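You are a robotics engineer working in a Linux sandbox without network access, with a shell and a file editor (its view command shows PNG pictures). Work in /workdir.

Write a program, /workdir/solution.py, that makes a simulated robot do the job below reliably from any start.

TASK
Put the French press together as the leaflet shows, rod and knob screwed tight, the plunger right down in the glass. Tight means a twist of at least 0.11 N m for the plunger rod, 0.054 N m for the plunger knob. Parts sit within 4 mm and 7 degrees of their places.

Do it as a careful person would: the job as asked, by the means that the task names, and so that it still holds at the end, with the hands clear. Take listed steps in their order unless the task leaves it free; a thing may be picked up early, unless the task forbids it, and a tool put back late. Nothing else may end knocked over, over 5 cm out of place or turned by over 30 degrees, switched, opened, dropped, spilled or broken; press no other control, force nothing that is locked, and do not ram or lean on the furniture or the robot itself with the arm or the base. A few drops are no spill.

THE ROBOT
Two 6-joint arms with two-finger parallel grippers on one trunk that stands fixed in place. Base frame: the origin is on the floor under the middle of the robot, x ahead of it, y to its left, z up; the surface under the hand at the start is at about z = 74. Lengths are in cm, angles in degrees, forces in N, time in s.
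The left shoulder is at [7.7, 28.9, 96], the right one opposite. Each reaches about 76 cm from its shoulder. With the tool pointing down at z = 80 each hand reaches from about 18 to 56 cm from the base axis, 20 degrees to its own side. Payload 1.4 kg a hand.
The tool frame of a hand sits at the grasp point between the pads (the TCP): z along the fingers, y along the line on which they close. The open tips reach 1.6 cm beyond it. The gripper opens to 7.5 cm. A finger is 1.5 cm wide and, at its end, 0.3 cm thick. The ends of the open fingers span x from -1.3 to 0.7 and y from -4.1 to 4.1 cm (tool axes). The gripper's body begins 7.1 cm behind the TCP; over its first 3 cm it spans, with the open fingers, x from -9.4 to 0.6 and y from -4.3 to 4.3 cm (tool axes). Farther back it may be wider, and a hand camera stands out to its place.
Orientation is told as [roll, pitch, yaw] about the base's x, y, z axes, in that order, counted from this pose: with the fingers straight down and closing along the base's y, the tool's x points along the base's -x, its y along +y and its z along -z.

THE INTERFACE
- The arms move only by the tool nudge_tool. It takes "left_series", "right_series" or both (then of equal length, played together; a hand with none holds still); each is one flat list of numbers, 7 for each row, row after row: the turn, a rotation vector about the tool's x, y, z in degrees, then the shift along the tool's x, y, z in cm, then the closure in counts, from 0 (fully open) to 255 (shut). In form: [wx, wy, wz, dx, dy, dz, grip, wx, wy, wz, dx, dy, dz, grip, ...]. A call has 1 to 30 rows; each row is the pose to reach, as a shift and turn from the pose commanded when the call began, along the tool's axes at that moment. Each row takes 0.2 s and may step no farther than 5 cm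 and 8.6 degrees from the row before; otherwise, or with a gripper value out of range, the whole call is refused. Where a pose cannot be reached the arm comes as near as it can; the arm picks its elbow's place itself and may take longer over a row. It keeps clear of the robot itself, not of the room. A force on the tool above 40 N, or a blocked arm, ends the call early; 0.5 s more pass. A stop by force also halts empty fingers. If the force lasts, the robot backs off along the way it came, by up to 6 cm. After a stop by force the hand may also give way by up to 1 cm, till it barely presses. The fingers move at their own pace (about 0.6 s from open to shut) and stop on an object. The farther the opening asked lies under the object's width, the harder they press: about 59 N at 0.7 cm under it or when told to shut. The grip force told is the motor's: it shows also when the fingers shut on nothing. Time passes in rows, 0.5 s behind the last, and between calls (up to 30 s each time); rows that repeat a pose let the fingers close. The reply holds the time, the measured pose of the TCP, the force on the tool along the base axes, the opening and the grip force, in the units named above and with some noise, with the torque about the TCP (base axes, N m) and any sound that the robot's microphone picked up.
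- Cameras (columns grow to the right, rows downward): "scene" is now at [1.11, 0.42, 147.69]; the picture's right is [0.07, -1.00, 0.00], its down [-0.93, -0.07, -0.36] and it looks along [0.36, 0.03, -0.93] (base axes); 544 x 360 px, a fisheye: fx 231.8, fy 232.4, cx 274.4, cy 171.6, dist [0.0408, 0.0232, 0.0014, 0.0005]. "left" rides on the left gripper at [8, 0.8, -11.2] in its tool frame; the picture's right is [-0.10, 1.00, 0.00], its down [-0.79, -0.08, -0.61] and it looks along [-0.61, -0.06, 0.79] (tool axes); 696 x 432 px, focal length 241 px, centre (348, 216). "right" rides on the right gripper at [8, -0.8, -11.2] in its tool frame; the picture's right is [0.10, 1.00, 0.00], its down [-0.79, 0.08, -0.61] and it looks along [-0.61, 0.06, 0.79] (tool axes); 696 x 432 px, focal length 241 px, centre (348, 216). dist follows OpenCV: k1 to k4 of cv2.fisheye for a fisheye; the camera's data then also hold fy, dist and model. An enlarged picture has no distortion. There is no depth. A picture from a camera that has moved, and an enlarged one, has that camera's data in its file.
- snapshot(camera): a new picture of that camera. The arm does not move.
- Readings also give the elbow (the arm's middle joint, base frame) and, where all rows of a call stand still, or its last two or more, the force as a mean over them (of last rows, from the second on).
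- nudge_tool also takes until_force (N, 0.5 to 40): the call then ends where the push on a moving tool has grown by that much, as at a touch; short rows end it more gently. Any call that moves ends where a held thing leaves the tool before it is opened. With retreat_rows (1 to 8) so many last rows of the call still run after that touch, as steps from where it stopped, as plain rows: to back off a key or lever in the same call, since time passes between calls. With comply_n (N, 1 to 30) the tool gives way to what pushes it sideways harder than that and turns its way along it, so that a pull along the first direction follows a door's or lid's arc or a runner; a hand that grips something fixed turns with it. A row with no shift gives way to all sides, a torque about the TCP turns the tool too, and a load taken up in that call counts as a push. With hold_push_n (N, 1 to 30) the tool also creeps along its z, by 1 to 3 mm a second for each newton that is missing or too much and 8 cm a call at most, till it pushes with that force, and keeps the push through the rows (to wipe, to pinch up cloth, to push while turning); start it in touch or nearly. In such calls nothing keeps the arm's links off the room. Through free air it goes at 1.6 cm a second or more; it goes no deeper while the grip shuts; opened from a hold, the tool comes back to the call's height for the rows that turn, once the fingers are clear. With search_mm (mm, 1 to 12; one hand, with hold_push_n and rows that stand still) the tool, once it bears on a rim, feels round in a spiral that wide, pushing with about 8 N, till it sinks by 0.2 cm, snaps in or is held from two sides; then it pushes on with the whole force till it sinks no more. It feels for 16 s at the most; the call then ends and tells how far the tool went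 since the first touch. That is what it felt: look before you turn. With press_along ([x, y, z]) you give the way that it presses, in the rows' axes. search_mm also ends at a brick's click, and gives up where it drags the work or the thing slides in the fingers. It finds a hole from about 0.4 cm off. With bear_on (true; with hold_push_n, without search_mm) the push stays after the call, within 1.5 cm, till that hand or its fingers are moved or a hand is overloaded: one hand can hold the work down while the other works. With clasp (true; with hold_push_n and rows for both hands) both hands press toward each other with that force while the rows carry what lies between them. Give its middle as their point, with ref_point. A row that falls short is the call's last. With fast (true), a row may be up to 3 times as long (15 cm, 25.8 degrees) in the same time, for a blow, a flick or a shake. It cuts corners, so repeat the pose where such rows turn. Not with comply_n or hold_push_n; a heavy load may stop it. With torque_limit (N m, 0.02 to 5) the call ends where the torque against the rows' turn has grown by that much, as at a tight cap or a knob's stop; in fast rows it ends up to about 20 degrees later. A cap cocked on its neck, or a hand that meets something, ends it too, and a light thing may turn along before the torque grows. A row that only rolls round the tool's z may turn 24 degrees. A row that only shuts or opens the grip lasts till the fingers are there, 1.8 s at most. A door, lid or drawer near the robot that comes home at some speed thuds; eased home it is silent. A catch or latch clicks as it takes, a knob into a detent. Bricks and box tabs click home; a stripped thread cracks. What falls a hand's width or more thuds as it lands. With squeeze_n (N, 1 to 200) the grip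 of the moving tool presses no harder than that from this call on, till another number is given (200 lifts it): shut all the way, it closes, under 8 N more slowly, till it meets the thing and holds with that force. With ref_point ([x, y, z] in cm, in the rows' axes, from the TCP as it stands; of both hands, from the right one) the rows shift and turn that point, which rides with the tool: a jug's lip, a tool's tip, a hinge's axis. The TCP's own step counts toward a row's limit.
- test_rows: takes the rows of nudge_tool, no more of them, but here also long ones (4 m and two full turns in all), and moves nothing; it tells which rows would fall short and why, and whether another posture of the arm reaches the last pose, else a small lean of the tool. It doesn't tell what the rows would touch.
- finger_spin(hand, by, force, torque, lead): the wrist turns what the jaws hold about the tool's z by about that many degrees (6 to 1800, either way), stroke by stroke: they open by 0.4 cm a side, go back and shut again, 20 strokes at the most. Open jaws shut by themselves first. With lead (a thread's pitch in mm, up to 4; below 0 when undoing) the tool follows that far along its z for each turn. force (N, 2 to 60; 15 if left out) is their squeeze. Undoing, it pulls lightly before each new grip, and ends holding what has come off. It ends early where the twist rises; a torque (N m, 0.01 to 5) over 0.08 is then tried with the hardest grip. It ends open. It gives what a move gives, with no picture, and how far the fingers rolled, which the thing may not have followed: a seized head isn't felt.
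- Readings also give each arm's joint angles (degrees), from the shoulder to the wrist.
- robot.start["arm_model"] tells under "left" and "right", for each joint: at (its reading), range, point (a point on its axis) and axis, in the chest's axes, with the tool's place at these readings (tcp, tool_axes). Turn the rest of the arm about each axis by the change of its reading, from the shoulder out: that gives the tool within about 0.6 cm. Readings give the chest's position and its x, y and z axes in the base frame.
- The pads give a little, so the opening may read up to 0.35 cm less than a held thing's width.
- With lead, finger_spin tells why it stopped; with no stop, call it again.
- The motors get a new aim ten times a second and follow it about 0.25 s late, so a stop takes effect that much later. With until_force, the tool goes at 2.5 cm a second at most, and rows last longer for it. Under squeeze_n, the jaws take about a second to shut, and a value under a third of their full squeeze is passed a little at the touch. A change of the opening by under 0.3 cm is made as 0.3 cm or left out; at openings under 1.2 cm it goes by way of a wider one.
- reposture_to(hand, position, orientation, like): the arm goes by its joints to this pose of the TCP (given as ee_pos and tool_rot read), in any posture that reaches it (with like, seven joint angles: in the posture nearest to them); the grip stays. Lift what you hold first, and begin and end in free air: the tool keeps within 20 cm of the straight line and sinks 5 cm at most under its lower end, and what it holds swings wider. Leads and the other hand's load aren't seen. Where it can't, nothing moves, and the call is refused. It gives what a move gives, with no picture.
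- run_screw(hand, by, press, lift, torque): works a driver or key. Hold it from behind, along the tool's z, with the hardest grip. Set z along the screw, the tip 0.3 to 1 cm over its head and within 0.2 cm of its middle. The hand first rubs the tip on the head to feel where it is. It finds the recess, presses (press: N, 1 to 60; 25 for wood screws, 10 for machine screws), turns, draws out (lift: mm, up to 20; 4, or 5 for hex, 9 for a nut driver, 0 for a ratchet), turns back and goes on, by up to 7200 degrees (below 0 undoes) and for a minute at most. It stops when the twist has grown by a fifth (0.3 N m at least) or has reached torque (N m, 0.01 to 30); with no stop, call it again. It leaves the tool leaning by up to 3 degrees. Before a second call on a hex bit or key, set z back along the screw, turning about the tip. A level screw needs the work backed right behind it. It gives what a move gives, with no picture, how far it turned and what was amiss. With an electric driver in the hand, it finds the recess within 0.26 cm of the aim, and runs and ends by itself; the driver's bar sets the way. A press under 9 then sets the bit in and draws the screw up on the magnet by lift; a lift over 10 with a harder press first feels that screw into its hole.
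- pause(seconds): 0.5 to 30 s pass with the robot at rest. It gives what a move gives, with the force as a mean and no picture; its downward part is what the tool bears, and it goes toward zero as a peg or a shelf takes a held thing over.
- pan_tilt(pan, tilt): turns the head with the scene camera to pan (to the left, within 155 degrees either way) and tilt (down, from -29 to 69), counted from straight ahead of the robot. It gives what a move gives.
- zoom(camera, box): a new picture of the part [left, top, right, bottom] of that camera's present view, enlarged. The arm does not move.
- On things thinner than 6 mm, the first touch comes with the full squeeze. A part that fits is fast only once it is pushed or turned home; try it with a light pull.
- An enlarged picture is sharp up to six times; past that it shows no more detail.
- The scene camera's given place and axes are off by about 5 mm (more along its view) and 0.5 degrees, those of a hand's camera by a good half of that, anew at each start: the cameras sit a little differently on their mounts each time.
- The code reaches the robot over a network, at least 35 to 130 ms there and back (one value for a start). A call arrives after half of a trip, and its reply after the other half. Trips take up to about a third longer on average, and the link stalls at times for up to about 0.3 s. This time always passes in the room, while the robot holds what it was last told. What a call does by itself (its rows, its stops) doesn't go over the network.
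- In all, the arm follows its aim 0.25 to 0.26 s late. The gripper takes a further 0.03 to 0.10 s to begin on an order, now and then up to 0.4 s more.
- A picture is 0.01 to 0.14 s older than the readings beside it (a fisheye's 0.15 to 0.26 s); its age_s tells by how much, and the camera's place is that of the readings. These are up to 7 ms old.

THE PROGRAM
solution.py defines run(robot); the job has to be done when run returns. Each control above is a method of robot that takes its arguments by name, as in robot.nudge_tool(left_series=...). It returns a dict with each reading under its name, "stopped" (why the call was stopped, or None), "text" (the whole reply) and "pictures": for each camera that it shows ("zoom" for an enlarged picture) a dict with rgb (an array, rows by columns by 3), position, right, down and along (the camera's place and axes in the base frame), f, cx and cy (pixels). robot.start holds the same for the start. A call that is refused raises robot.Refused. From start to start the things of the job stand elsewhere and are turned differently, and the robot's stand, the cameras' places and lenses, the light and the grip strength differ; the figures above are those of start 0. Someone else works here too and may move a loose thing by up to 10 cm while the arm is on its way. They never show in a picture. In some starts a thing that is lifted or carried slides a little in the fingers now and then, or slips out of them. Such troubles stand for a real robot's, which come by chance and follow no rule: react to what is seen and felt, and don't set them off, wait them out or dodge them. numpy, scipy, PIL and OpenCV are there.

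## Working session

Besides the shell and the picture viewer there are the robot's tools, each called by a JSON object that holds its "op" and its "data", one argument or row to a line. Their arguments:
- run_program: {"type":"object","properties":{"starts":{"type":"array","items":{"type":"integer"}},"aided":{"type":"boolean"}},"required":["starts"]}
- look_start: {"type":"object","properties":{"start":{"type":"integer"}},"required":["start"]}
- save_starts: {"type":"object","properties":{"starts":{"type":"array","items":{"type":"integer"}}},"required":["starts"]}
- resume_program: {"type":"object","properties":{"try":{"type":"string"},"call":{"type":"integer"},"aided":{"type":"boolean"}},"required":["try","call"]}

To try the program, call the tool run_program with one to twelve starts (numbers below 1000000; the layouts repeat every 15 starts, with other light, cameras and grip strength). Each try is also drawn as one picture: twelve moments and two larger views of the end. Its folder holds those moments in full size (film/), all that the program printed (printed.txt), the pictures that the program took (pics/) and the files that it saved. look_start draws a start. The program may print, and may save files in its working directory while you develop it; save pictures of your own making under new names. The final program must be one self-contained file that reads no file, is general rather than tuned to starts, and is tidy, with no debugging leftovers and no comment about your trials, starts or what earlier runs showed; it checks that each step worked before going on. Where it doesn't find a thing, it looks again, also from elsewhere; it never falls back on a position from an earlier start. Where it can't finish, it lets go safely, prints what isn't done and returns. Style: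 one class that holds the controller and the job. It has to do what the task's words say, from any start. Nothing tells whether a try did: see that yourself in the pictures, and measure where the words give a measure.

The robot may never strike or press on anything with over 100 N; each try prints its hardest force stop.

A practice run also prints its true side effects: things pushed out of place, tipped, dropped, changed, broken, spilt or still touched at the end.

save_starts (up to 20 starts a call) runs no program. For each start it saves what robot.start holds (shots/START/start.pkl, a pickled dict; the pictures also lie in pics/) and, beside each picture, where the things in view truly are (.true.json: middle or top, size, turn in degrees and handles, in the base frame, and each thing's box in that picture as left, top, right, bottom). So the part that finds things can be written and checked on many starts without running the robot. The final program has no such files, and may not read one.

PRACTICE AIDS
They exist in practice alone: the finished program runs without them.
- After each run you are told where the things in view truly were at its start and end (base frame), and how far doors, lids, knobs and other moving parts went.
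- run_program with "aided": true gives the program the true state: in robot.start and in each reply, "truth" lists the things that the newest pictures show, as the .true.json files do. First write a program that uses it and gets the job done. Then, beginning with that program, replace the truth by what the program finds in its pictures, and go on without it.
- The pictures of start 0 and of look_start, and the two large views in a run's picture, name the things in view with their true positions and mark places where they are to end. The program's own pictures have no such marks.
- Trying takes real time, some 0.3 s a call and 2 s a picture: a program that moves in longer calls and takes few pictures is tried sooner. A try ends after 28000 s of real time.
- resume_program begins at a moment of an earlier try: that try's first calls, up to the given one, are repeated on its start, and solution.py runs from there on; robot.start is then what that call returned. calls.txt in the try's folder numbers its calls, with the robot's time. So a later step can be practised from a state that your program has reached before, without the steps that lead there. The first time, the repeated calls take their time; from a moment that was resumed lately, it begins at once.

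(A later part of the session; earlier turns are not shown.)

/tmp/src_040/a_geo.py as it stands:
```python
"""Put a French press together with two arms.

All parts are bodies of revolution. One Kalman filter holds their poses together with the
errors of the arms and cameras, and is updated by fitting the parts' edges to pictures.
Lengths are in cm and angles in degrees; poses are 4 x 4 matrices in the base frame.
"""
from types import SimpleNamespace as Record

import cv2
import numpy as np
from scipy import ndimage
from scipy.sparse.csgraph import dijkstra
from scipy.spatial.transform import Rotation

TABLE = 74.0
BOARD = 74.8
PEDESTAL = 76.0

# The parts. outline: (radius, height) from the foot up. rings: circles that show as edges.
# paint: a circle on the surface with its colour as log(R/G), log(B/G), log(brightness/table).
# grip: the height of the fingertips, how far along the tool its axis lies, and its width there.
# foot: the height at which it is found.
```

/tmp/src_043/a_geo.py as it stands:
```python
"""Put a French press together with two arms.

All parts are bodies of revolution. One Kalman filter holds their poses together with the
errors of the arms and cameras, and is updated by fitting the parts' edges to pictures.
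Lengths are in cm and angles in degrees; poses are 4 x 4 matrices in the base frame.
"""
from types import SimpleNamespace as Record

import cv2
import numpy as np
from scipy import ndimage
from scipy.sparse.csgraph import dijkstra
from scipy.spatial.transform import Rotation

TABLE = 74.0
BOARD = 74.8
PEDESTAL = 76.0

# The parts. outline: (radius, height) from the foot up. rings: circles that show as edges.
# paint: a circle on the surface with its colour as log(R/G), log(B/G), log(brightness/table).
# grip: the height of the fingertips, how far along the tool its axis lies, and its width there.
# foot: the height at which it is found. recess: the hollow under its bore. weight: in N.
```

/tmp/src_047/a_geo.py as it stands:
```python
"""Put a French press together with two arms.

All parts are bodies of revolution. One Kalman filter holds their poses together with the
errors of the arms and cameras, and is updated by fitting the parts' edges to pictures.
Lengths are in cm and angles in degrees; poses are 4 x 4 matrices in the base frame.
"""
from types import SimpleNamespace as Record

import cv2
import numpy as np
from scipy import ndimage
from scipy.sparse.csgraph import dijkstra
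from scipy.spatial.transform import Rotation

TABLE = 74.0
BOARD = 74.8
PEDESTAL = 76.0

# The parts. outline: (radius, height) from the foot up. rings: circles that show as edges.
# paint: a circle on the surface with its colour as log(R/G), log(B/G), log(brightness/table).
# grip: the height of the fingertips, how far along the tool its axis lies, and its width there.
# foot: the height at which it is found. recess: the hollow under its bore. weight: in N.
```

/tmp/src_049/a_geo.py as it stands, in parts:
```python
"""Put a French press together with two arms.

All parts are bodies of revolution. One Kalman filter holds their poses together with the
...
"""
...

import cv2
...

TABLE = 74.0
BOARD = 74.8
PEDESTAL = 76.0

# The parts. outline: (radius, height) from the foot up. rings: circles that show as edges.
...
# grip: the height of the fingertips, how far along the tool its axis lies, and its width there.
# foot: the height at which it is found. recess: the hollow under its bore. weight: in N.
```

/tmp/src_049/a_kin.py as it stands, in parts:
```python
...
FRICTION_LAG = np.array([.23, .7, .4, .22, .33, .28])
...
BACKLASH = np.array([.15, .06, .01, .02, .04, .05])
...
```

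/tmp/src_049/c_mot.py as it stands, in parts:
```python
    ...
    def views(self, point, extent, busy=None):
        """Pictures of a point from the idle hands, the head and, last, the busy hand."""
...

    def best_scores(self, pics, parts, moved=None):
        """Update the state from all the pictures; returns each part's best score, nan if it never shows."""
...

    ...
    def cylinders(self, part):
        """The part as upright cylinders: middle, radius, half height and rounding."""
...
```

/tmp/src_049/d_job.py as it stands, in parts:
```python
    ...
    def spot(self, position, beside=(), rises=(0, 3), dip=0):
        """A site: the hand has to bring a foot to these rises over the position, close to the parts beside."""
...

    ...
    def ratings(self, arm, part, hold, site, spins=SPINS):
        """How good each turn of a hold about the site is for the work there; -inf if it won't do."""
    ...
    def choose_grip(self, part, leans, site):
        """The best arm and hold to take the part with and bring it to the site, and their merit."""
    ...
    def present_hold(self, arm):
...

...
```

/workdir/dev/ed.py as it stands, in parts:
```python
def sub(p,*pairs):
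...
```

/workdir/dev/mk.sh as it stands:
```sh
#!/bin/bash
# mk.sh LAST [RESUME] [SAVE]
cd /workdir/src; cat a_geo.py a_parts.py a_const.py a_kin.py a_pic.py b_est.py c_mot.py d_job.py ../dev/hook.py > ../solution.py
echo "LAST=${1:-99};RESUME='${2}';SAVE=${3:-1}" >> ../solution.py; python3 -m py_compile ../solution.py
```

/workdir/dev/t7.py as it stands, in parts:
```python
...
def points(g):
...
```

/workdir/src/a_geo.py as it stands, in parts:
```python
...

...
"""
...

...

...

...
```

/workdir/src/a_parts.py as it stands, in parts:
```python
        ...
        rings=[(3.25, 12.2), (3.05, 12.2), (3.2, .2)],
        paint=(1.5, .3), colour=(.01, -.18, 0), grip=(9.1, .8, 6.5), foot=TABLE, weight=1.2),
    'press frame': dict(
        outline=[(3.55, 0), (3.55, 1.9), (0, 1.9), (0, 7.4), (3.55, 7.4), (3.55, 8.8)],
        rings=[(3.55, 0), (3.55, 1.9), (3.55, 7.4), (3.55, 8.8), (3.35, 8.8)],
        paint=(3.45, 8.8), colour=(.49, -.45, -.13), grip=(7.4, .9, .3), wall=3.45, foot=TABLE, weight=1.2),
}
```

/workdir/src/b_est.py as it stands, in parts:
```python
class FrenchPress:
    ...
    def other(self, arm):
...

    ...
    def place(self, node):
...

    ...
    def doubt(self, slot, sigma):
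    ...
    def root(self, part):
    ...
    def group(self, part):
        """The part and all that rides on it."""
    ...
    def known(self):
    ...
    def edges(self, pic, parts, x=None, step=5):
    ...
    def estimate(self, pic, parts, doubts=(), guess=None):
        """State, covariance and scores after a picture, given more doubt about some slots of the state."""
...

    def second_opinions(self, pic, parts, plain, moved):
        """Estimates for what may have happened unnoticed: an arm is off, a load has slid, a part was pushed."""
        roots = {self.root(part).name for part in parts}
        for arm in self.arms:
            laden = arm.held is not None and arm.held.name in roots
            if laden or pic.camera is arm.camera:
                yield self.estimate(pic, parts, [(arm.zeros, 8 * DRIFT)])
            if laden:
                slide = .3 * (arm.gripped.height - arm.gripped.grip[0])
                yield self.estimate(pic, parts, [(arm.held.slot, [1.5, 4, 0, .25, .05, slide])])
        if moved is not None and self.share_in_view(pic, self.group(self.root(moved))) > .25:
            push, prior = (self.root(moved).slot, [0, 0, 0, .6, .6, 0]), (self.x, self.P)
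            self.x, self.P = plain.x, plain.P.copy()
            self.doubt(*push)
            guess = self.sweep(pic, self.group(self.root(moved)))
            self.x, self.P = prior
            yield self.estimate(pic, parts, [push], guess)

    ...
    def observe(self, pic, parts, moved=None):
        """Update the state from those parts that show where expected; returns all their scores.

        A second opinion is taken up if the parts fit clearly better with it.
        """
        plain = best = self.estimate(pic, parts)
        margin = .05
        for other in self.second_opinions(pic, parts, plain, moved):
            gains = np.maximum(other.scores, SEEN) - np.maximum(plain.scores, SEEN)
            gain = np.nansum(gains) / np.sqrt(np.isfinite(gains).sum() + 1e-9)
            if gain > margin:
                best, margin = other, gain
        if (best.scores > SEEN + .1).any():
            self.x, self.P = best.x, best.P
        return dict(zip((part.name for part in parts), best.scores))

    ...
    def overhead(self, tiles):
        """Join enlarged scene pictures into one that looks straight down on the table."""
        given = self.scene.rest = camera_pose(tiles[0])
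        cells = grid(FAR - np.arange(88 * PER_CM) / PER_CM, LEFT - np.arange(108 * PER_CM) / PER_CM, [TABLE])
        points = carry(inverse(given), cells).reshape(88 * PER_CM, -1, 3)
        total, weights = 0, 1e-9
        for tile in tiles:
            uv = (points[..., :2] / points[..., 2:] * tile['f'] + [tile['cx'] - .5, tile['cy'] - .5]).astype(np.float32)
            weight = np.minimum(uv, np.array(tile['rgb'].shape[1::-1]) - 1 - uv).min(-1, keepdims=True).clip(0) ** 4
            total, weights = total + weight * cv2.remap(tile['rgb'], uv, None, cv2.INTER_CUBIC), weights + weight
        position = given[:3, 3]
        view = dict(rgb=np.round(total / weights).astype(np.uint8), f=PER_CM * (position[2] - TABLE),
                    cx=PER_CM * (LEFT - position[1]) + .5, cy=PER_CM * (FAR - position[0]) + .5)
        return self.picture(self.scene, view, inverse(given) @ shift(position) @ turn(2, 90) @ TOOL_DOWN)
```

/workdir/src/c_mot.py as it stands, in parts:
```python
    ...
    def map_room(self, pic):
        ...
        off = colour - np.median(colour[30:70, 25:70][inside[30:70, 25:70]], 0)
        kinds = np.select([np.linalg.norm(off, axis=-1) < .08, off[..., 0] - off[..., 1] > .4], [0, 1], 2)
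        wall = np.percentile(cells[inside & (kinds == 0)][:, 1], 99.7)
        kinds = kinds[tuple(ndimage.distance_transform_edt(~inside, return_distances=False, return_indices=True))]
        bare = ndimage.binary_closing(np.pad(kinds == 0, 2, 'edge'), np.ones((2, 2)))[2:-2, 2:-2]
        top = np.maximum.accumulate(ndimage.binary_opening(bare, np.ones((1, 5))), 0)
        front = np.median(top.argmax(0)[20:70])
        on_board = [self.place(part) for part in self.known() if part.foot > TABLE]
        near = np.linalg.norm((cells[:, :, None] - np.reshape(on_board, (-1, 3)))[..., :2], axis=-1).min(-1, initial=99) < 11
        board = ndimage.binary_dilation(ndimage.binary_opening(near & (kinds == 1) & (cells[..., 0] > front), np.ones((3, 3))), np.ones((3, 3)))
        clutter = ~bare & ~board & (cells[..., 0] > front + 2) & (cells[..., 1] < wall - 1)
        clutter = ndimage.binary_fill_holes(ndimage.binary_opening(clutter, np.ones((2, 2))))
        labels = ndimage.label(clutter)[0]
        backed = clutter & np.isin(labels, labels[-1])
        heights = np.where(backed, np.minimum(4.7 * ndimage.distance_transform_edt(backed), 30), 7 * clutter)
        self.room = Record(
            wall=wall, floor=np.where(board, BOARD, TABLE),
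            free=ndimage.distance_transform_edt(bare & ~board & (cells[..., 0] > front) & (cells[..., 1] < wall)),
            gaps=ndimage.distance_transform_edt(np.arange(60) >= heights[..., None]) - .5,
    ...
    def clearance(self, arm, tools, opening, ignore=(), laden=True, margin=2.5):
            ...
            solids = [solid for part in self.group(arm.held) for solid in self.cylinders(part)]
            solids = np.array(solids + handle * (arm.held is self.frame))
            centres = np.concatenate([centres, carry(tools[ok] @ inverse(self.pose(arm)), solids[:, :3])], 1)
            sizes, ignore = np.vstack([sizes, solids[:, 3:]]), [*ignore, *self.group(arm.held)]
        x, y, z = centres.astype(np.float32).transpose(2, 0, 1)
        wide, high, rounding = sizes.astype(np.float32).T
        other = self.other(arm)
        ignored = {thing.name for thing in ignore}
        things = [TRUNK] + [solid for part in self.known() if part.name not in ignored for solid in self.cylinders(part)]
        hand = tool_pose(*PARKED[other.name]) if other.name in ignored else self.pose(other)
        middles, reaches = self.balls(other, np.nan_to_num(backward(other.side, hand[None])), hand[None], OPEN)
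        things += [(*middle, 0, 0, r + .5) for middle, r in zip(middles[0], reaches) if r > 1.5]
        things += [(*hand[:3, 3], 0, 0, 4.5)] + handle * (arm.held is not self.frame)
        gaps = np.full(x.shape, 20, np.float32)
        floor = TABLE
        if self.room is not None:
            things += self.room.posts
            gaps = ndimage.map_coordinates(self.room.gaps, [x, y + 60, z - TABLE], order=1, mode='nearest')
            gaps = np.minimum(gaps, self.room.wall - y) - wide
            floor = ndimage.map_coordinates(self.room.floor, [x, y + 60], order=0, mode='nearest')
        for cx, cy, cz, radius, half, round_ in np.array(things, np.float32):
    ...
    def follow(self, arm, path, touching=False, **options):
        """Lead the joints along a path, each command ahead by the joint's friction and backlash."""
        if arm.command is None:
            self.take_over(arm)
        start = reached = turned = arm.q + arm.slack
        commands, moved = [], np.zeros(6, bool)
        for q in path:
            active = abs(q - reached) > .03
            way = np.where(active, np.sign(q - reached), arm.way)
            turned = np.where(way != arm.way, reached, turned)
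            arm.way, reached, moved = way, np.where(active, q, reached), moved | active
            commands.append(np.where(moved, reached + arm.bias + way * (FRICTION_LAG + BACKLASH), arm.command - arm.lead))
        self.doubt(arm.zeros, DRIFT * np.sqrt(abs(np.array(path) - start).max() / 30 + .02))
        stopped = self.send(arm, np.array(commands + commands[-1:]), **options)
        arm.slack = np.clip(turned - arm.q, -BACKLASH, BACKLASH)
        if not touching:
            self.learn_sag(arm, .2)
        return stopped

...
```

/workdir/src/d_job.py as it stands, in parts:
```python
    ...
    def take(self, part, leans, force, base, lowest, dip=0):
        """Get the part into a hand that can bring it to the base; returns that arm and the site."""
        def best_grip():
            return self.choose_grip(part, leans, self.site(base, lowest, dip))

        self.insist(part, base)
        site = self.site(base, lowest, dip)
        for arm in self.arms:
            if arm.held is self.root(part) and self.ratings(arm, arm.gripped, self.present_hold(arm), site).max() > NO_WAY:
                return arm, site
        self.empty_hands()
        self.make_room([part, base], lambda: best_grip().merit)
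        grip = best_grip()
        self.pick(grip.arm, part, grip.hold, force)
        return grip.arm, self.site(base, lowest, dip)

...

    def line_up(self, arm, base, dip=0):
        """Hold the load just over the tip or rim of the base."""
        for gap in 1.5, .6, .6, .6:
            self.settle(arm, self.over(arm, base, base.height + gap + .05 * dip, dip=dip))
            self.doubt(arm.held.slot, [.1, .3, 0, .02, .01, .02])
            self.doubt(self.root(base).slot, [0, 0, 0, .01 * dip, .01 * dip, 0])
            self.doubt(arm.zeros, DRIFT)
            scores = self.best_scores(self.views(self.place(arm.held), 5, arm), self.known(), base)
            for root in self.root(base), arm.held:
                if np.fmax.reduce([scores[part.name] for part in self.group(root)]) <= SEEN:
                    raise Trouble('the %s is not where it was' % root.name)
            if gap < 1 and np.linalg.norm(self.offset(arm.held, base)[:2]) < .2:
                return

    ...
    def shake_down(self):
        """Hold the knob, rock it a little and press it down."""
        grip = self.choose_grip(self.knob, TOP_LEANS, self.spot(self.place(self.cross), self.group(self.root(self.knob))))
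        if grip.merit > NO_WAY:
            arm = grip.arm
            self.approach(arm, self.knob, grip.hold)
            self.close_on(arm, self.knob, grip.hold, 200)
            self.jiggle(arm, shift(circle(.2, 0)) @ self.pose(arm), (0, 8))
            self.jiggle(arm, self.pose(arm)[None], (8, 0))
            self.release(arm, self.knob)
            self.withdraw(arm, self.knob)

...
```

```bash
cd /workdir; cp -r src /tmp/src_pre050; cat > src/a_const.py <<'EOF'

# Seeing. A part's score in a picture is the share of its outline that lies on edges.
SEEN, CLEAR_SIGHT = .4, .55
COLOUR_WEIGHT = np.array([1.6, 1.6, .8])
STEEP = .65  # sine of the slope of view from which on glass bends what lies behind it too much
WORKSPACE = np.array([(18, -56), (80, 38)])  # corners of the area that is searched
FAR, LEFT, PER_CM = 100, 50, 10  # the overhead picture: x of its top, y of its left edge, pixels per cm
DRIFT = np.array([.05, .06, .06, .1, .1, .1])  # how much the joints' errors change over a move
CALIBRATION_VIEWS = [((30, 12, 98), -10, 0), ((28, 20, 99), -55, 0), ((30, 0, 98), 25, 15)]  # place, heading, lean
SEARCH_VIEWS = [((28, 22), 0, 0), ((28, 0), -30, 0), ((45, 12), 0, 20), ((45, 0), -50, 20), ((32, 38), 0, 10)]

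# Moving.
PARKED = {'left': ([22, 29, 98], 0), 'right': ([18, -49, 98], -60)}  # place and heading
DECK = (16.3, 86.3)  # x of the front and z of the top of the robot's own deck
TRUNK = (0, 0, 110, 8, 40, 0)  # a cylinder: middle, radius, half height, rounding
LONGEST_ROW = 2.7
BEST_RATING, NO_WAY = 4.3, -np.inf  # the range of the merit of a hold

# Gripping and fitting. Leans are those of the fingers from straight down, the most wanted first.
LEANS, TOP_LEANS, SIDE_LEANS = (0, 8, 16, 24, 32, 40, 48), (32, 24, 40, 48, 56, 64), (72, 66, 78)
SPINS = np.arange(0, 360, 7.5)
PLUNGER_DIP, GLASS_DIP = 13, 8  # how far these are tilted to enter the glass and the frame
SEARCH = [[(0, 0)], [(0, 0), (.2, 0), (-.2, 0)], [(0, .2), (0, -.2), (.38, 0), (-.38, 0)],
          [(.22, .28), (-.22, .28), (-.22, -.28), (.22, -.28)]]  # rounds of offsets at which a peg is tried
ATTEMPTS = 5
EOF
python3 - <<'EOF'
exec(open('/workdir/dev/ed.py').read())
sub('src/a_parts.py',
("# foot: the height at which it is found. recess: the hollow under its bore. weight: in N.\n",
 "# wall: how far from its axis it is gripped. foot: the height at which it is looked for.\n# recess: the hollow under its bore. weight: in N.\n"),
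("""foot=TABLE, weight=1.2),
}
""","""foot=TABLE, weight=1.2),
}
SOCKET_GRIP = (.5, 1, 1.6)  # the grip on the socket at the rod's foot
HANDLE = np.array([(5, 0, 8), (6.3, 0, 8), (7.5, 0, 7.6), (8, 0, 6.5), (8, 0, 5), (8, 0, 3.5), (7.5, 0, 2.2)])
FLOOR = .4  # the thickness of the floors of the glass and the frame
ON_RIM = (11, 12.45, 15.15)  # the seats of guard, lid and bush over the glass's foot
PITCH = .1
"""))
sub('src/a_geo.py',("TABLE = 74.0\nBOARD = 74.8\nPEDESTAL = 76.0\n","# The heights of the table, of the board on it and of the posts that carry the discs.\nTABLE, BOARD, PEDESTAL = 74.0, 74.8, 76.0\n"))
sub('src/d_job.py',
("""            self.doubt(self.root(base).slot, [0, 0, 0, .01 * dip, .01 * dip, 0])
            self.doubt(arm.zeros, DRIFT)
            scores = self.best_scores(self.views(self.place(arm.held), 5, arm), self.known(), base)
""","""            self.doubt(arm.zeros, DRIFT)
            pics = self.views(self.place(arm.held), 5, arm)
            scores = self.measure_afresh(arm, base, pics) if dip else self.best_scores(pics, self.known(), base)
"""),
("""    def line_up(self, arm, base, dip=0):
""","""    def measure_afresh(self, arm, base, pics):
        \"\"\"Like best_scores, but trusting these pictures more than what went before, and going over them twice.\"\"\"
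        self.doubt(self.other(arm).zeros, 5 * DRIFT)
        self.doubt(arm.zeros, 3 * DRIFT)
        self.doubt(self.scene.slot, [.1, .1, .1, 0, 0, 0])
        self.doubt(base.slot, [0, 0, 0, .22, .22, 0])
        scores = self.best_scores(pics, self.known(), base)
        for pic in pics:
            self.adopt(self.estimate(pic, self.known()))
        return scores

    def line_up(self, arm, base, dip=0):
"""),
("""            if arm.held is self.root(part) and self.ratings(arm, arm.gripped, self.present_hold(arm), site).max() > NO_WAY:
                return arm, site
""","""            if arm.held is self.root(part):
                if self.ratings(arm, arm.gripped, self.present_hold(arm), site).max() > NO_WAY:
                    return arm, site
"""),
("""        grip = self.choose_grip(self.knob, TOP_LEANS, self.spot(self.place(self.cross), self.group(self.root(self.knob))))
""","""        site = self.spot(self.place(self.cross), self.group(self.root(self.knob)))
        grip = self.choose_grip(self.knob, TOP_LEANS, site)
"""))
sub('src/b_est.py',
("""        if (best.scores > SEEN + .1).any():
            self.x, self.P = best.x, best.P
        return dict(""","""        self.adopt(best)
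        return dict("""),
("""    def second_opinions(""","""    def adopt(self, estimate):
        if (estimate.scores > SEEN + .1).any():
            self.x, self.P = estimate.x, estimate.P

    def second_opinions("""),
("""            uv = (points[..., :2] / points[..., 2:] * tile['f'] + [tile['cx'] - .5, tile['cy'] - .5]).astype(np.float32)
""","""            uv = np.float32(points[..., :2] / points[..., 2:] * tile['f'] + [tile['cx'] - .5, tile['cy'] - .5])
"""))
sub('src/c_mot.py',
("""        near = np.linalg.norm((cells[:, :, None] - np.reshape(on_board, (-1, 3)))[..., :2], axis=-1).min(-1, initial=99) < 11
        board = ndimage.binary_dilation(ndimage.binary_opening(near & (kinds == 1) & (cells[..., 0] > front), np.ones((3, 3))), np.ones((3, 3)))
""","""        apart = np.linalg.norm((cells[:, :, None] - np.reshape(on_board, (-1, 3)))[..., :2], axis=-1)
        board = (apart.min(-1, initial=99) < 11) & (kinds == 1) & (cells[..., 0] > front)
        board = ndimage.binary_dilation(ndimage.binary_opening(board, np.ones((3, 3))), np.ones((3, 3)))
"""),
("""        things = [TRUNK] + [solid for part in self.known() if part.name not in ignored for solid in self.cylinders(part)]
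""","""        things = [solid for part in self.known() if part.name not in ignored for solid in self.cylinders(part)]
"""),
("""        things += [(*hand[:3, 3], 0, 0, 4.5)] + handle""","""        things += [TRUNK, (*hand[:3, 3], 0, 0, 4.5)] + handle"""),
("""            commands.append(np.where(moved, reached + arm.bias + way * (FRICTION_LAG + BACKLASH), arm.command - arm.lead))
""","""            ahead = reached + arm.bias + way * (FRICTION_LAG + BACKLASH)
            commands.append(np.where(moved, ahead, arm.command - arm.lead))
"""))
EOF
cd src; cat a_geo.py a_parts.py a_const.py a_kin.py a_pic.py b_est.py c_mot.py d_job.py > /tmp/final.py; awk 'length>120{print FILENAME": "FNR": "length}' /tmp/final.py; python3 -m pyflakes /tmp/final.py 2>&1 | head; python3 -m py_compile /tmp/final.py; wc /tmp/final.py; cd ..; python3 dev/plan.py runs/047_start12/s01.pkl | tail -20
```

```text
FAILED /workdir/src/a_parts.py 0 # foot: the height at which it is found. recess: the hollow under its 
python3.13: No module named pyflakes
 1856 11866 97507 /tmp/final.py
047_start12 cro:l0 ->(31,2) sil:l0/6.9 spa:l16/5.7 gol:l0/7.6 spi:l0/7.4 rod:l32/7.5[24] turn:l202 turn:l60 gua:r16/7.5 lid:l0/5.4 bus:r16/7.3 kno:r16/8.4[18] turn:l202 bea:r0 ->(34,-36) kno:r40/8.0 bea:l72/8.6 7s
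```

```bash
cd /workdir; cat dev/ed.py; head -8 src/a_parts.py; tail -8 src/a_parts.py; grep -n "SOCKET_GRIP\|^HANDLE\|^FLOOR" src/*.py
```

```text
def sub(p,*pairs):
    p='/workdir/'+p;s=open(p).read()
    for a,b in pairs:
        if s.count(a)!=1: print('FAILED',p,s.count(a),a[:70]);continue
        s=s.replace(a,b)
    open(p,'w').write(s)
def cut(p,a,b,new):
    p='/workdir/'+p;s=open(p).read();i=s.index(a);j=s.index(b,i) if b else len(s);open(p,'w').write(s[:i]+new+s[j:])
PARTS = {
    'cross plate': dict(
        outline=[(2.89, 0), (2.89, .75), (2.84, .8), (.3, .8), (.3, 3.47), (.17, 3.6)],
        rings=[(2.89, 0), (2.89, .75), (2.6, .8), (.75, .8), (.17, 3.6)],
        paint=(2.75, .8), colour=(.08, -.15, .27), grip=(1.5, .6, .6), foot=TABLE),
    'silver mesh': dict(
        outline=[(2.89, 0), (2.89, .35), (2.84, .4)],
        rings=[(2.89, .05), (2.89, .35), (2.6, .4), (.65, .35), (.35, .4)],
        rings=[(3.55, 0), (3.55, 1.9), (3.55, 7.4), (3.55, 8.8), (3.35, 8.8)],
        paint=(3.45, 8.8), colour=(.49, -.45, -.13), grip=(7.4, .9, .3), wall=3.45, foot=TABLE, weight=1.2),
}
SOCKET_GRIP = (.5, 1, 1.6)  # the grip on the socket at the rod's foot
HANDLE = np.array([(5, 0, 8), (6.3, 0, 8), (7.5, 0, 7.6), (8, 0, 6.5), (8, 0, 5), (8, 0, 3.5), (7.5, 0, 2.2)])
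FLOOR = .4  # the thickness of the floors of the glass and the frame
ON_RIM = (11, 12.45, 15.15)  # the seats of guard, lid and bush over the glass's foot
PITCH = .1
src/a_parts.py:51:SOCKET_GRIP = (.5, 1, 1.6)  # the grip on the socket at the rod's foot
src/a_parts.py:52:HANDLE = np.array([(5, 0, 8), (6.3, 0, 8), (7.5, 0, 7.6), (8, 0, 6.5), (8, 0, 5), (8, 0, 3.5), (7.5, 0, 2.2)])
src/a_parts.py:53:FLOOR = .4  # the thickness of the floors of the glass and the frame
src/d_job.py:459:        return Record(**{**vars(self.rod), 'grip': SOCKET_GRIP})
```

```bash
cd /workdir; python3 - <<'EOF'
exec(open('/workdir/dev/ed.py').read())
sub('src/a_geo.py',
("# foot: the height at which it is found. recess: the hollow under its bore. weight: in N.\n",
 "# wall: how far from its axis it is gripped. foot: the height at which it is looked for.\n# recess: the hollow under its bore. weight: in N.\n"))
EOF
for r in runs/04[25789]*; do echo $r $(stat -c '%y' $r/s00.pkl $r/s17.pkl $r/log.txt $r/calls.txt 2>/dev/null | cut -c9-19); done; head -c 1500 runs/047_start12/calls.txt; ls runs/047_start12 | grep -v '^[ovs][0-9]'; ls runs/047_start12/pics | wc -l
```

```text
runs/042_start1 31 09:01:28 31 10:55:16 31 10:55:26 01 00:00:00
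runs/042_start2 31 09:01:28 31 10:12:41 31 10:12:50 01 00:00:00
runs/042_start3 31 09:01:28 31 10:05:41 31 10:05:54 01 00:00:00
runs/042_start4 31 09:01:28 31 10:43:17 01 00:00:00
runs/045_start4 31 14:27:54 31 15:35:17 31 15:35:27 01 00:00:00
runs/045_start5 31 14:27:44 31 15:34:21 31 15:35:42 01 00:00:00
runs/045_start6 31 14:27:54 31 15:45:38 01 00:00:00
runs/045_start7 31 14:27:42 31 15:08:15 01 00:00:00
runs/045_start8 31 14:27:44 31 15:38:32 31 15:38:43 01 00:00:00
runs/045_start9 31 14:27:44 31 15:31:26 31 15:31:41 01 00:00:00
runs/047_start10 31 18:13:13 31 18:48:40 01 00:00:00
runs/047_start11 31 18:13:18 31 19:17:42 31 19:17:59 01 00:00:00
runs/047_start12 31 18:13:18 31 19:32:24 31 19:32:39 01 00:00:00
runs/047_start13 31 18:13:29 31 19:17:58 31 19:18:18 01 00:00:00
runs/047_start14 31 18:13:18 31 20:09:30 31 20:09:45 01 00:00:00
runs/048_start10 31 22:00:25 31 22:00:36 01 00:00:00
runs/049_start10 31 23:32:56 31 23:34:17 01 00:00:00
1 1.4 s pan_tilt
2 1.5 s snapshot
3 2.2 s reposture_to
4 6.6 s nudge_tool
5 7.4 s reposture_to
6 12.8 s nudge_tool
7 12.8 s zoom
8 12.9 s zoom
9 13.0 s zoom
10 13.1 s zoom
11 13.1 s zoom
12 13.2 s zoom
13 22.3 s nudge_tool
14 22.3 s snapshot
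15 26.2 s nudge_tool
16 26.3 s snapshot
17 31.7 s nudge_tool
18 31.8 s snapshot
19 37.8 s nudge_tool
20 44.3 s nudge_tool
21 45.3 s nudge_tool
22 45.4 s snapshot
23 49.4 s nudge_tool
24 49.5 s snapshot
25 55.0 s nudge_tool
26 55.1 s snapshot
27 62.0 s nudge_tool
28 64.6 s nudge_tool
29 67.0 s nudge_tool
30 73.7 s nudge_tool
31 73.8 s snapshot
32 74.5 s zoom
33 76.5 s nudge_tool
34 77.7 s nudge_tool
35 84.4 s nudge_tool
36 84.4 s zoom
37 84.5 s zoom
38 84.6 s zoom
39 84.7 s zoom
40 84.7 s zoom
41 84.8 s zoom
42 88.2 s nudge_tool
43 94.9 s nudge_tool
44 96.3 s nudge_tool
45 96.3 s snapshot
46 99.2 s nudge_tool
47 101.7 s nudge_tool
48 103.3 s nudge_tool
49 103.4 s snapshot
50 105.2 s nudge_tool
51 107.8 s nudge_tool
52 110.4 s nudge_tool
53 112.9 s nudge_tool
54 115.6 s nudge_tool
55 117.4 s nudge_tool
56 117.5 s snapshot
57 124.4 s nudge_tool
58 126.4 s nudge_tool
59 126.5 s snapshot
60 128.7 s nudge_tool
61 131.5 s nudge_tool
62 132.6 s nudge_tool
63 134.4 s nudge_tool
64 134.5 s snapshot
65 136.2 s nudge_tool
66 141.7 s nudge_tool
67 141.7 s snapshot
68 144.7 s nudge_tool
69 146.1 s nudge_tool
70 146.1 s snapshot
71 147.8 s nudge_tool
72 150.4 s nudge_tool
73 153.0 s nudge_tool
74 154.7 s nudge_tool
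75 156.5 s nudge_tool
76 156.6 s snapscalls.txt
film
film.png
log.txt
pics
printed.txt
send.txt
solution.py
520
```

```bash
cd /workdir; dev/mk.sh 99; tail -1 solution.py; du -sh runs/047_start12; cp -r src /tmp/src_050
```

```text
LAST=99;RESUME='';SAVE=1
621M	runs/047_start12
```

{"op": "run_program", "data": {
  "starts": [1005,1006,1007,1008,1009,1011,1012,1014,1015,1017,1018,1019],
  "aided": false
}}

```text
start 1005: the program ran to its end; ended at 2182 s after 934 calls; force stops 0; side effects: none; picture: runs/050_start1005/film.png
truly, at the start (base frame, cm): press frame middle [45.4, -16.9, 78.4], turned -138.0 degrees; glass beaker middle [62.4, -31.6, 80.1], turned 131.0 degrees; cross plate middle [56.6, -0.8, 75.8], turned 88.0 degrees; silver mesh middle [49.7, 19.8, 76.2], turned -79.0 degrees; red spacer middle [51.4, 11.0, 76.2], turned -79.0 degrees; gold mesh middle [40.9, 18.1, 76.2], turned -79.0 degrees; spiral plate middle [42.6, 9.3, 76.3], turned -79.0 degrees; splash guard middle [27.0, 4.1, 75.2], turned 120.0 degrees; copper lid middle [25.8, -19.7, 75.3], turned -129.0 degrees; plunger rod middle [57.0, 16.7, 83.1], turned -169.0 degrees; plunger knob middle [33.6, -7.2, 75.5], turned 25.0 degrees; drying board middle [48.6, 15.0, 75.3], turned -79.0 degrees; price sign middle [28.0, -57.0, 77.0], turned -86.0 degrees; slate middle [44.0, -56.0, 74.7], turned -90.0 degrees; press leaflet middle [73.5, 6.3, 87.3], turned -87.0 degrees
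truly, at the end (base frame, cm): press frame middle [45.6, -16.8, 78.4], turned -139.0 degrees; glass beaker middle [47.4, -15.2, 80.5], turned 137.0 degrees; cross plate middle [47.4, -15.3, 76.6], turned -18.0 degrees; silver mesh middle [47.5, -15.3, 75.8], turned 32.0 degrees; red spacer middle [47.4, -15.2, 76.2], turned -162.0 degrees; gold mesh middle [47.5, -15.2, 76.6], turned 130.0 degrees; spiral plate middle [47.5, -15.3, 77.1], turned 107.0 degrees; splash guard middle [47.4, -15.3, 86.6], turned 26.0 degrees; copper lid middle [47.4, -15.3, 88.2], turned 129.0 degrees; guide bush middle [47.5, -15.3, 90.0], turned -59.0 degrees; plunger rod middle [47.4, -15.3, 85.7], turned 143.0 degrees; plunger knob middle [47.4, -15.3, 94.7], turned 7.0 degrees; price sign middle [28.0, -57.0, 77.0], turned -86.0 degrees; slate middle [44.0, -56.0, 74.7], turned -90.0 degrees; drying board middle [48.6, 15.0, 75.3], turned -79.0 degrees

start 1006: the program ran to its end; ended at 2152 s after 921 calls; force stops 0; side effects: none; picture: runs/050_start1006/film.png
truly, at the start (base frame, cm): press frame middle [62.6, 16.8, 78.4], turned 28.0 degrees; glass beaker middle [48.9, 2.6, 80.1], turned 124.0 degrees; cross plate middle [59.3, -10.8, 75.8], turned -100.0 degrees; silver mesh middle [43.8, 30.6, 76.2], turned -91.0 degrees; red spacer middle [43.6, 21.6, 76.2], turned -91.0 degrees; gold mesh middle [34.8, 30.8, 76.2], turned -91.0 degrees; spiral plate middle [34.6, 21.8, 76.3], turned -91.0 degrees; splash guard middle [37.9, -29.3, 75.2], turned -130.0 degrees; copper lid middle [40.7, -9.9, 75.3], turned 9.0 degrees; guide bush middle [52.2, -22.3, 74.4], turned 160.0 degrees; plunger rod middle [50.2, 26.0, 83.1], turned 179.0 degrees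; plunger knob middle [42.9, -20.2, 75.5], turned 80.0 degrees; price sign middle [38.0, -47.0, 77.0], turned -86.0 degrees; drying board middle [41.7, 26.2, 75.3], turned -91.0 degrees; slate middle [54.0, -46.0, 74.7], turned -90.0 degrees
truly, at the end (base frame, cm): press frame middle [62.5, 16.6, 78.4], turned 33.0 degrees; glass beaker middle [60.5, 15.4, 80.5], turned 165.0 degrees; splash guard middle [60.5, 15.4, 86.6], turned -38.0 degrees; copper lid middle [60.5, 15.4, 88.2], turned 28.0 degrees; guide bush middle [60.5, 15.4, 90.0], turned -149.0 degrees; plunger rod middle [60.5, 15.4, 85.7], turned -141.0 degrees; plunger knob middle [60.5, 15.4, 94.7], turned -154.0 degrees; price sign middle [38.0, -47.0, 77.0], turned -86.0 degrees; drying board middle [41.8, 26.1, 75.3], turned -91.0 degrees; slate middle [54.0, -46.0, 74.7], turned -90.0 degrees

start 1007: the program ran to its end; ended at 2209 s after 964 calls; force stops 0; side effects: none; picture: runs/050_start1007/film.png
truly, at the start (base frame, cm): press frame middle [49.5, -20.0, 78.4], turned 126.0 degrees; glass beaker middle [58.0, -33.9, 80.1], turned -109.0 degrees; cross plate middle [39.5, 16.4, 75.8], turned 128.0 degrees; silver mesh middle [62.0, 24.7, 76.2], turned -103.0 degrees; red spacer middle [59.9, 16.0, 76.2], turned -103.0 degrees; gold mesh middle [53.3, 26.8, 76.2], turned -103.0 degrees; spiral plate middle [51.2, 18.1, 76.3], turned -103.0 degrees; splash guard middle [51.2, -2.9, 75.2], turned -71.0 degrees; copper lid middle [69.6, -23.2, 75.3], turned -42.0 degrees; guide bush middle [34.2, -19.6, 74.4], turned -99.0 degrees; plunger rod middle [67.3, 18.8, 83.1], turned 167.0 degrees; plunger knob middle [38.1, -11.1, 75.5], turned 24.0 degrees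; drying board middle [59.0, 20.8, 75.3], turned -103.0 degrees
truly, at the end (base frame, cm): press frame middle [49.7, -20.0, 78.4], turned 129.0 degrees; glass beaker middle [51.3, -22.0, 80.5], turned -173.0 degrees; splash guard middle [51.3, -22.0, 86.6], turned 139.0 degrees; copper lid middle [51.3, -22.0, 88.2], turned -177.0 degrees; guide bush middle [51.3, -22.0, 90.0], turned 115.0 degrees; plunger rod middle [51.3, -22.0, 85.7], turned -8.0 degrees; plunger knob middle [51.3, -22.0, 94.7], turned -54.0 degrees; price sign middle [38.0, -57.0, 77.0], turned -86.0 degrees; slate middle [54.0, -56.0, 74.7], turned -90.0 degrees; drying board middle [59.0, 20.8, 75.3], turned -103.0 degrees

start 1008: the program ran to its end; ended at 1945 s after 802 calls; force stops 0; side effects: none; picture: runs/050_start1008/film.png
truly, at the start (base frame, cm): press frame middle [57.8, -4.6, 78.4], turned -144.0 degrees; glass beaker middle [49.7, -23.9, 80.1], turned -59.0 degrees; cross plate middle [62.3, -26.3, 75.8], turned 56.0 degrees; silver mesh middle [55.4, 26.4, 76.2], turned -86.0 degrees; red spacer middle [56.0, 17.4, 76.2], turned -86.0 degrees; gold mesh middle [46.4, 25.7, 76.2], turned -86.0 degrees; spiral plate middle [47.0, 16.8, 76.3], turned -86.0 degrees; splash guard middle [31.4, -23.2, 75.2], turned -71.0 degrees; copper lid middle [36.4, 1.1, 75.3], turned 96.0 degrees; guide bush middle [46.1, -11.2, 74.4], turned 26.0 degrees; plunger rod middle [62.2, 22.3, 83.1], turned -176.0 degrees; plunger knob middle [29.3, -14.4, 75.5], turned -153.0 degrees; drying board middle [53.7, 21.7, 75.3], turned -86.0 degrees
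truly, at the end (base frame, cm): press frame middle [57.7, -4.5, 78.4], turned -140.0 degrees; glass beaker middle [59.7, -3.0, 80.5], turned 15.0 degrees; splash guard middle [59.7, -3.0, 86.6], turned -75.0 degrees; copper lid middle [59.7, -3.0, 88.2], turned 22.0 degrees; guide bush middle [59.7, -3.0, 90.0], turned 15.0 degrees; plunger rod middle [59.7, -3.0, 85.7], turned 125.0 degrees; plunger knob middle [59.7, -3.0, 94.7], turned -125.0 degrees; price sign middle [33.0, -57.0, 77.0], turned -86.0 degrees; slate middle [49.0, -56.0, 74.7], turned -90.0 degrees; drying board middle [53.7, 21.7, 75.3], turned -86.0 degrees

start 1009: the program ran to its end; ended at 2305 s after 968 calls; force stops 0; side effects: none; picture: runs/050_start1009/film.png
truly, at the start (base frame, cm): press frame middle [69.0, -14.8, 78.4], turned 74.0 degrees; glass beaker middle [49.3, -25.8, 80.1], turned -71.0 degrees; cross plate middle [63.2, -3.1, 75.8], turned -3.0 degrees; silver mesh middle [52.4, 24.9, 76.2], turned -120.0 degrees; red spacer middle [48.0, 17.1, 76.2], turned -120.0 degrees; gold mesh middle [44.6, 29.4, 76.2], turned -120.0 degrees; spiral plate middle [40.2, 21.6, 76.3], turned -120.0 degrees; splash guard middle [52.1, -6.8, 75.2], turned 19.0 degrees; copper lid middle [50.4, -40.3, 75.3], turned -46.0 degrees; guide bush middle [31.5, -10.6, 74.4], turned 101.0 degrees; plunger rod middle [55.8, 17.8, 83.1], turned 150.0 degrees; plunger knob middle [42.8, -16.3, 75.5], turned -121.0 degrees; drying board middle [48.5, 22.0, 75.3], turned -120.0 degrees
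truly, at the end (base frame, cm): press frame middle [69.0, -15.4, 78.4], turned 78.0 degrees; glass beaker middle [68.5, -17.8, 80.5], turned -93.0 degrees; cross plate middle [68.5, -17.8, 76.6], turned -131.0 degrees; silver mesh middle [68.6, -17.9, 75.8], turned 69.0 degrees; red spacer middle [68.6, -17.9, 76.2], turned 167.0 degrees; gold mesh middle [68.6, -17.8, 76.6], turned 92.0 degrees; spiral plate middle [68.6, -17.9, 77.1], turned 101.0 degrees; splash guard middle [68.6, -17.8, 86.6], turned -50.0 degrees; copper lid middle [68.5, -17.8, 88.2], turned -84.0 degrees; guide bush middle [68.5, -17.8, 90.0], turned 23.0 degrees; plunger rod middle [68.5, -17.8, 85.7], turned 72.0 degrees; plunger knob middle [68.5, -17.8, 94.7], turned -119.0 degrees; price sign middle [38.0, -57.0, 77.0], turned -86.0 degrees; drying board middle [48.5, 22.0, 75.3], turned -120.0 degrees; slate middle [54.0, -56.0, 74.7], turned -90.0 degrees

start 1011: the program ran to its end; ended at 382 s after 164 calls; force stops 0; side effects: none; picture: runs/050_start1011/film.png
truly, at the start (base frame, cm): press frame middle [45.9, -11.4, 78.4], turned -171.0 degrees; glass beaker middle [71.8, -19.7, 80.1], turned 99.0 degrees; cross plate middle [45.3, 1.8, 75.8], turned 6.0 degrees; silver mesh middle [49.9, 26.8, 76.2], turned -74.0 degrees; red spacer middle [52.4, 18.2, 76.2], turned -74.0 degrees; gold mesh middle [41.3, 24.3, 76.2], turned -74.0 degrees; spiral plate middle [43.8, 15.6, 76.3], turned -74.0 degrees; splash guard middle [59.8, 1.8, 75.2], turned 7.0 degrees; copper lid middle [62.9, -29.0, 75.3], turned -170.0 degrees; guide bush middle [63.1, -13.0, 74.4], turned -165.0 degrees; plunger rod middle [57.4, 24.3, 83.1], turned -164.0 degrees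; plunger knob middle [53.8, -21.6, 75.5], turned 171.0 degrees; drying board middle [49.2, 21.9, 75.3], turned -74.0 degrees
truly, at the end (base frame, cm): press frame middle [45.9, -11.4, 78.4], turned -171.0 degrees; glass beaker middle [71.8, -19.7, 80.1], turned 99.0 degrees; silver mesh middle [35.2, -2.3, 75.0], turned -142.0 degrees; red spacer middle [52.4, 18.2, 76.2], turned -74.0 degrees; gold mesh middle [41.3, 24.3, 76.2], turned -74.0 degrees; spiral plate middle [43.8, 15.6, 76.3], turned -74.0 degrees; splash guard middle [59.8, 1.8, 75.2], turned 7.0 degrees; copper lid middle [62.9, -29.0, 75.3], turned -170.0 degrees; guide bush middle [63.1, -13.0, 74.4], turned -165.0 degrees; plunger rod middle [57.4, 24.3, 83.1], turned -164.0 degrees; plunger knob middle [53.8, -21.6, 75.5], turned 171.0 degrees; price sign middle [38.0, -57.0, 77.0], turned -86.0 degrees; drying board middle [49.2, 21.9, 75.3], turned -74.0 degrees; slate middle [54.0, -56.0, 74.7], turned -90.0 degrees
failed at step 2 <run_path>.Trouble: it went wrong 5 times

start 1012: the program ran to its end; ended at 2002 s after 856 calls; force stops 0; side effects: none; picture: runs/050_start1012/film.png
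truly, at the start (base frame, cm): press frame middle [49.3, -12.2, 78.4], turned -157.0 degrees; glass beaker middle [64.4, -10.9, 80.1], turned -84.0 degrees; cross plate middle [56.2, -0.7, 75.8], turned -1.0 degrees; silver mesh middle [45.4, 30.3, 76.2], turned -85.0 degrees; red spacer middle [46.2, 21.3, 76.2], turned -85.0 degrees; gold mesh middle [36.4, 29.5, 76.2], turned -85.0 degrees; spiral plate middle [37.2, 20.5, 76.3], turned -85.0 degrees; splash guard middle [70.6, -28.4, 75.2], turned -97.0 degrees; copper lid middle [35.0, -34.5, 75.3], turned -180.0 degrees; guide bush middle [48.0, -28.2, 74.4], turned 4.0 degrees; plunger rod middle [52.3, 26.3, 83.1], turned -175.0 degrees; plunger knob middle [52.1, -34.4, 75.5], turned 165.0 degrees; price sign middle [38.0, -52.0, 77.0], turned -86.0 degrees; slate middle [54.0, -51.0, 74.7], turned -90.0 degrees; drying board middle [43.8, 25.6, 75.3], turned -85.0 degrees
truly, at the end (base frame, cm): press frame middle [49.6, -12.1, 78.4], turned -163.0 degrees; glass beaker middle [51.9, -11.3, 80.5], turned -116.0 degrees; cross plate middle [52.0, -11.3, 76.6], turned -156.0 degrees; silver mesh middle [52.0, -11.4, 75.8], turned -10.0 degrees; red spacer middle [52.0, -11.4, 76.2], turned 165.0 degrees; gold mesh middle [52.0, -11.3, 76.6], turned 142.0 degrees; spiral plate middle [51.9, -11.3, 77.1], turned 145.0 degrees; splash guard middle [52.0, -11.3, 86.6], turned -126.0 degrees; copper lid middle [52.0, -11.3, 88.2], turned 152.0 degrees; guide bush middle [52.0, -11.3, 90.0], turned -64.0 degrees; plunger rod middle [52.0, -11.3, 85.7], turned 56.0 degrees; plunger knob middle [52.0, -11.3, 94.7], turned -156.0 degrees; price sign middle [38.0, -52.0, 77.0], turned -86.0 degrees; drying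 board middle [43.8, 25.6, 75.3], turned -85.0 degrees; slate middle [54.0, -51.0, 74.7], turned -90.0 degrees

start 1014: the program ran to its end; ended at 1955 s after 813 calls; force stops 0; side effects: none; picture: runs/050_start1014/film.png
truly, at the start (base frame, cm): press frame middle [51.4, 8.3, 78.4], turned -2.0 degrees; glass beaker middle [62.8, -16.5, 80.1], turned 85.0 degrees; cross plate middle [52.6, -3.6, 75.8], turned -79.0 degrees; silver mesh middle [50.3, 28.6, 76.2], turned -103.0 degrees; red spacer middle [48.3, 19.8, 76.2], turned -103.0 degrees; gold mesh middle [41.5, 30.5, 76.2], turned -103.0 degrees; spiral plate middle [39.5, 21.8, 76.3], turned -103.0 degrees; splash guard middle [35.2, 3.0, 75.2], turned 41.0 degrees; copper lid middle [35.1, -20.6, 75.3], turned 82.0 degrees; guide bush middle [37.8, -12.9, 74.4], turned 7.0 degrees; plunger rod middle [55.7, 22.7, 83.1], turned 167.0 degrees; plunger knob middle [52.9, -19.5, 75.5], turned -67.0 degrees; price sign middle [28.0, -47.0, 77.0], turned -86.0 degrees; slate middle [44.0, -46.0, 74.7], turned -90.0 degrees; drying board middle [47.4, 24.6, 75.3], turned -103.0 degrees
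truly, at the end (base frame, cm): press frame middle [51.3, 8.9, 78.4], turned 6.0 degrees; glass beaker middle [48.9, 8.6, 80.5], turned 93.0 degrees; splash guard middle [48.9, 8.6, 86.6], turned 33.0 degrees; copper lid middle [48.9, 8.7, 88.2], turned 80.0 degrees; guide bush middle [48.9, 8.7, 90.0], turned 12.0 degrees; plunger rod middle [48.9, 8.7, 85.7], turned 112.0 degrees; plunger knob middle [48.9, 8.7, 94.7], turned 21.0 degrees; price sign middle [28.0, -47.0, 77.0], turned -86.0 degrees; drying board middle [47.3, 24.6, 75.3], turned -103.0 degrees; slate middle [44.0, -46.0, 74.7], turned -90.0 degrees

start 1015: the program ran to its end; ended at 1974 s after 840 calls; force stops 0; side effects: none; picture: runs/050_start1015/film.png
truly, at the start (base frame, cm): press frame middle [55.7, -9.3, 78.4], turned -7.0 degrees; glass beaker middle [49.9, -40.1, 80.1], turned -23.0 degrees; cross plate middle [51.4, -27.3, 75.8], turned -152.0 degrees; silver mesh middle [45.0, 16.2, 76.2], turned -99.0 degrees; red spacer middle [43.6, 7.3, 76.2], turned -99.0 degrees; gold mesh middle [36.1, 17.6, 76.2], turned -99.0 degrees; spiral plate middle [34.7, 8.8, 76.3], turned -99.0 degrees; splash guard middle [40.5, -16.3, 75.2], turned -141.0 degrees; copper lid middle [26.3, -36.9, 75.3], turned 20.0 degrees; guide bush middle [57.6, -20.6, 74.4], turned -33.0 degrees; plunger rod middle [50.7, 10.7, 83.1], turned 171.0 degrees; plunger knob middle [37.7, -5.0, 75.5], turned -50.0 degrees; drying board middle [42.3, 12.1, 75.3], turned -99.0 degrees
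truly, at the end (base frame, cm): press frame middle [55.7, -9.2, 78.4], turned -14.0 degrees; glass beaker middle [53.3, -8.6, 81.6], turned -23.0 degrees; splash guard middle [53.2, -8.8, 87.7], turned -130.0 degrees; copper lid middle [53.2, -8.8, 89.4], turned 123.0 degrees; guide bush middle [53.1, -8.9, 91.2], turned -6.0 degrees; plunger rod middle [53.2, -8.8, 86.8], turned 165.0 degrees; plunger knob middle [53.1, -8.9, 95.8], turned 17.0 degrees; price sign middle [28.0, -57.0, 77.0], turned -86.0 degrees; drying board middle [42.3, 12.1, 75.3], turned -99.0 degrees; slate middle [44.0, -56.0, 74.7], turned -90.0 degrees

start 1017: the program ran to its end; ended at 2138 s after 917 calls; force stops 0; side effects: none; picture: runs/050_start1017/film.png
truly, at the start (base frame, cm): press frame middle [38.2, -17.8, 78.4], turned 124.0 degrees; glass beaker middle [53.0, -27.1, 80.1], turned 115.0 degrees; cross plate middle [48.7, 25.4, 75.8], turned 169.0 degrees; silver mesh middle [48.6, 12.7, 76.2], turned -72.0 degrees; red spacer middle [51.3, 4.1, 76.2], turned -72.0 degrees; gold mesh middle [40.0, 9.9, 76.2], turned -72.0 degrees; spiral plate middle [42.8, 1.3, 76.3], turned -72.0 degrees; splash guard middle [48.3, -38.8, 75.2], turned 0.0 degrees; copper lid middle [21.4, 2.3, 75.3], turned 54.0 degrees; guide bush middle [51.7, -12.0, 74.4], turned 148.0 degrees; plunger rod middle [56.1, 10.4, 83.1], turned -162.0 degrees; plunger knob middle [31.2, -35.7, 75.5], turned 15.0 degrees; drying board middle [48.0, 7.8, 75.3], turned -72.0 degrees
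truly, at the end (base frame, cm): press frame middle [38.4, -18.2, 78.4], turned 122.0 degrees; glass beaker middle [39.7, -20.2, 80.5], turned 68.0 degrees; splash guard middle [39.7, -20.2, 86.6], turned -25.0 degrees; copper lid middle [39.7, -20.2, 88.2], turned -154.0 degrees; guide bush middle [39.7, -20.3, 90.0], turned 139.0 degrees; plunger rod middle [39.7, -20.2, 85.7], turned 151.0 degrees; plunger knob middle [39.7, -20.2, 94.7], turned 81.0 degrees; price sign middle [28.0, -57.0, 77.0], turned -86.0 degrees; slate middle [44.0, -56.0, 74.7], turned -90.0 degrees; drying board middle [48.0, 7.7, 75.3], turned -72.0 degrees

start 1018: the program ran to its end; ended at 2080 s after 858 calls; force stops 0; side effects: none; picture: runs/050_start1018/film.png
truly, at the start (base frame, cm): press frame middle [50.7, 3.9, 78.4], turned -69.0 degrees; glass beaker middle [57.0, -11.2, 80.1], turned 154.0 degrees; cross plate middle [47.5, -14.9, 75.8], turned 7.0 degrees; silver mesh middle [50.2, 31.7, 76.2], turned -78.0 degrees; red spacer middle [52.0, 22.9, 76.2], turned -78.0 degrees; gold mesh middle [41.3, 29.9, 76.2], turned -78.0 degrees; spiral plate middle [43.1, 21.1, 76.3], turned -78.0 degrees; splash guard middle [29.6, -14.3, 75.2], turned -2.0 degrees; copper lid middle [35.1, 1.3, 75.3], turned -17.0 degrees; guide bush middle [52.8, -28.8, 74.4], turned -96.0 degrees; plunger rod middle [57.4, 28.6, 83.1], turned -168.0 degrees; plunger knob middle [42.7, -7.4, 75.5], turned 160.0 degrees; drying board middle [49.1, 26.9, 75.3], turned -78.0 degrees
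truly, at the end (base frame, cm): press frame middle [50.7, 4.1, 78.4], turned -69.0 degrees; glass beaker middle [49.9, 6.3, 80.5], turned -116.0 degrees; splash guard middle [49.9, 6.3, 86.6], turned 60.0 degrees; copper lid middle [49.9, 6.3, 88.2], turned 14.0 degrees; guide bush middle [49.9, 6.3, 90.0], turned -24.0 degrees; plunger rod middle [49.8, 6.3, 85.7], turned -146.0 degrees; plunger knob middle [49.8, 6.3, 94.7], turned -65.0 degrees; price sign middle [28.0, -47.0, 77.0], turned -86.0 degrees; slate middle [44.0, -46.0, 74.7], turned -90.0 degrees; drying board middle [49.1, 26.9, 75.3], turned -79.0 degrees

start 1019: the program ran to its end; ended at 2233 s after 1016 calls; force stops 0; side effects: none; picture: runs/050_start1019/film.png
truly, at the start (base frame, cm): press frame middle [40.3, -23.8, 78.4], turned -50.0 degrees; glass beaker middle [52.1, -6.3, 80.1], turned -161.0 degrees; cross plate middle [41.2, 2.8, 75.8], turned -14.0 degrees; silver mesh middle [39.8, 25.9, 76.2], turned -95.0 degrees; red spacer middle [39.1, 16.9, 76.2], turned -95.0 degrees; gold mesh middle [30.8, 26.6, 76.2], turned -95.0 degrees; spiral plate middle [30.1, 17.6, 76.3], turned -95.0 degrees; splash guard middle [27.9, -45.3, 75.2], turned 130.0 degrees; copper lid middle [29.7, -6.7, 75.3], turned 129.0 degrees; guide bush middle [59.3, -19.9, 74.4], turned -119.0 degrees; plunger rod middle [45.9, 20.9, 83.1], turned 175.0 degrees; plunger knob middle [29.3, -30.3, 75.5], turned -51.0 degrees; drying board middle [37.4, 21.6, 75.3], turned -95.0 degrees; press leaflet middle [72.4, 4.7, 87.3], turned -91.0 degrees
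truly, at the end (base frame, cm): press frame middle [40.4, -24.0, 78.4], turned -49.0 degrees; glass beaker middle [38.9, -22.2, 80.5], turned -111.0 degrees; splash guard middle [38.9, -22.2, 86.6], turned -113.0 degrees; copper lid middle [39.0, -22.2, 88.2], turned 157.0 degrees; guide bush middle [39.0, -22.2, 90.0], turned -124.0 degrees; plunger rod middle [38.9, -22.2, 85.7], turned -146.0 degrees; plunger knob middle [38.9, -22.2, 94.7], turned 20.0 degrees; price sign middle [28.0, -57.0, 77.0], turned -86.0 degrees; drying board middle [37.4, 21.5, 75.3], turned -94.0 degrees; slate middle [44.0, -56.0, 74.7], turned -90.0 degrees
```

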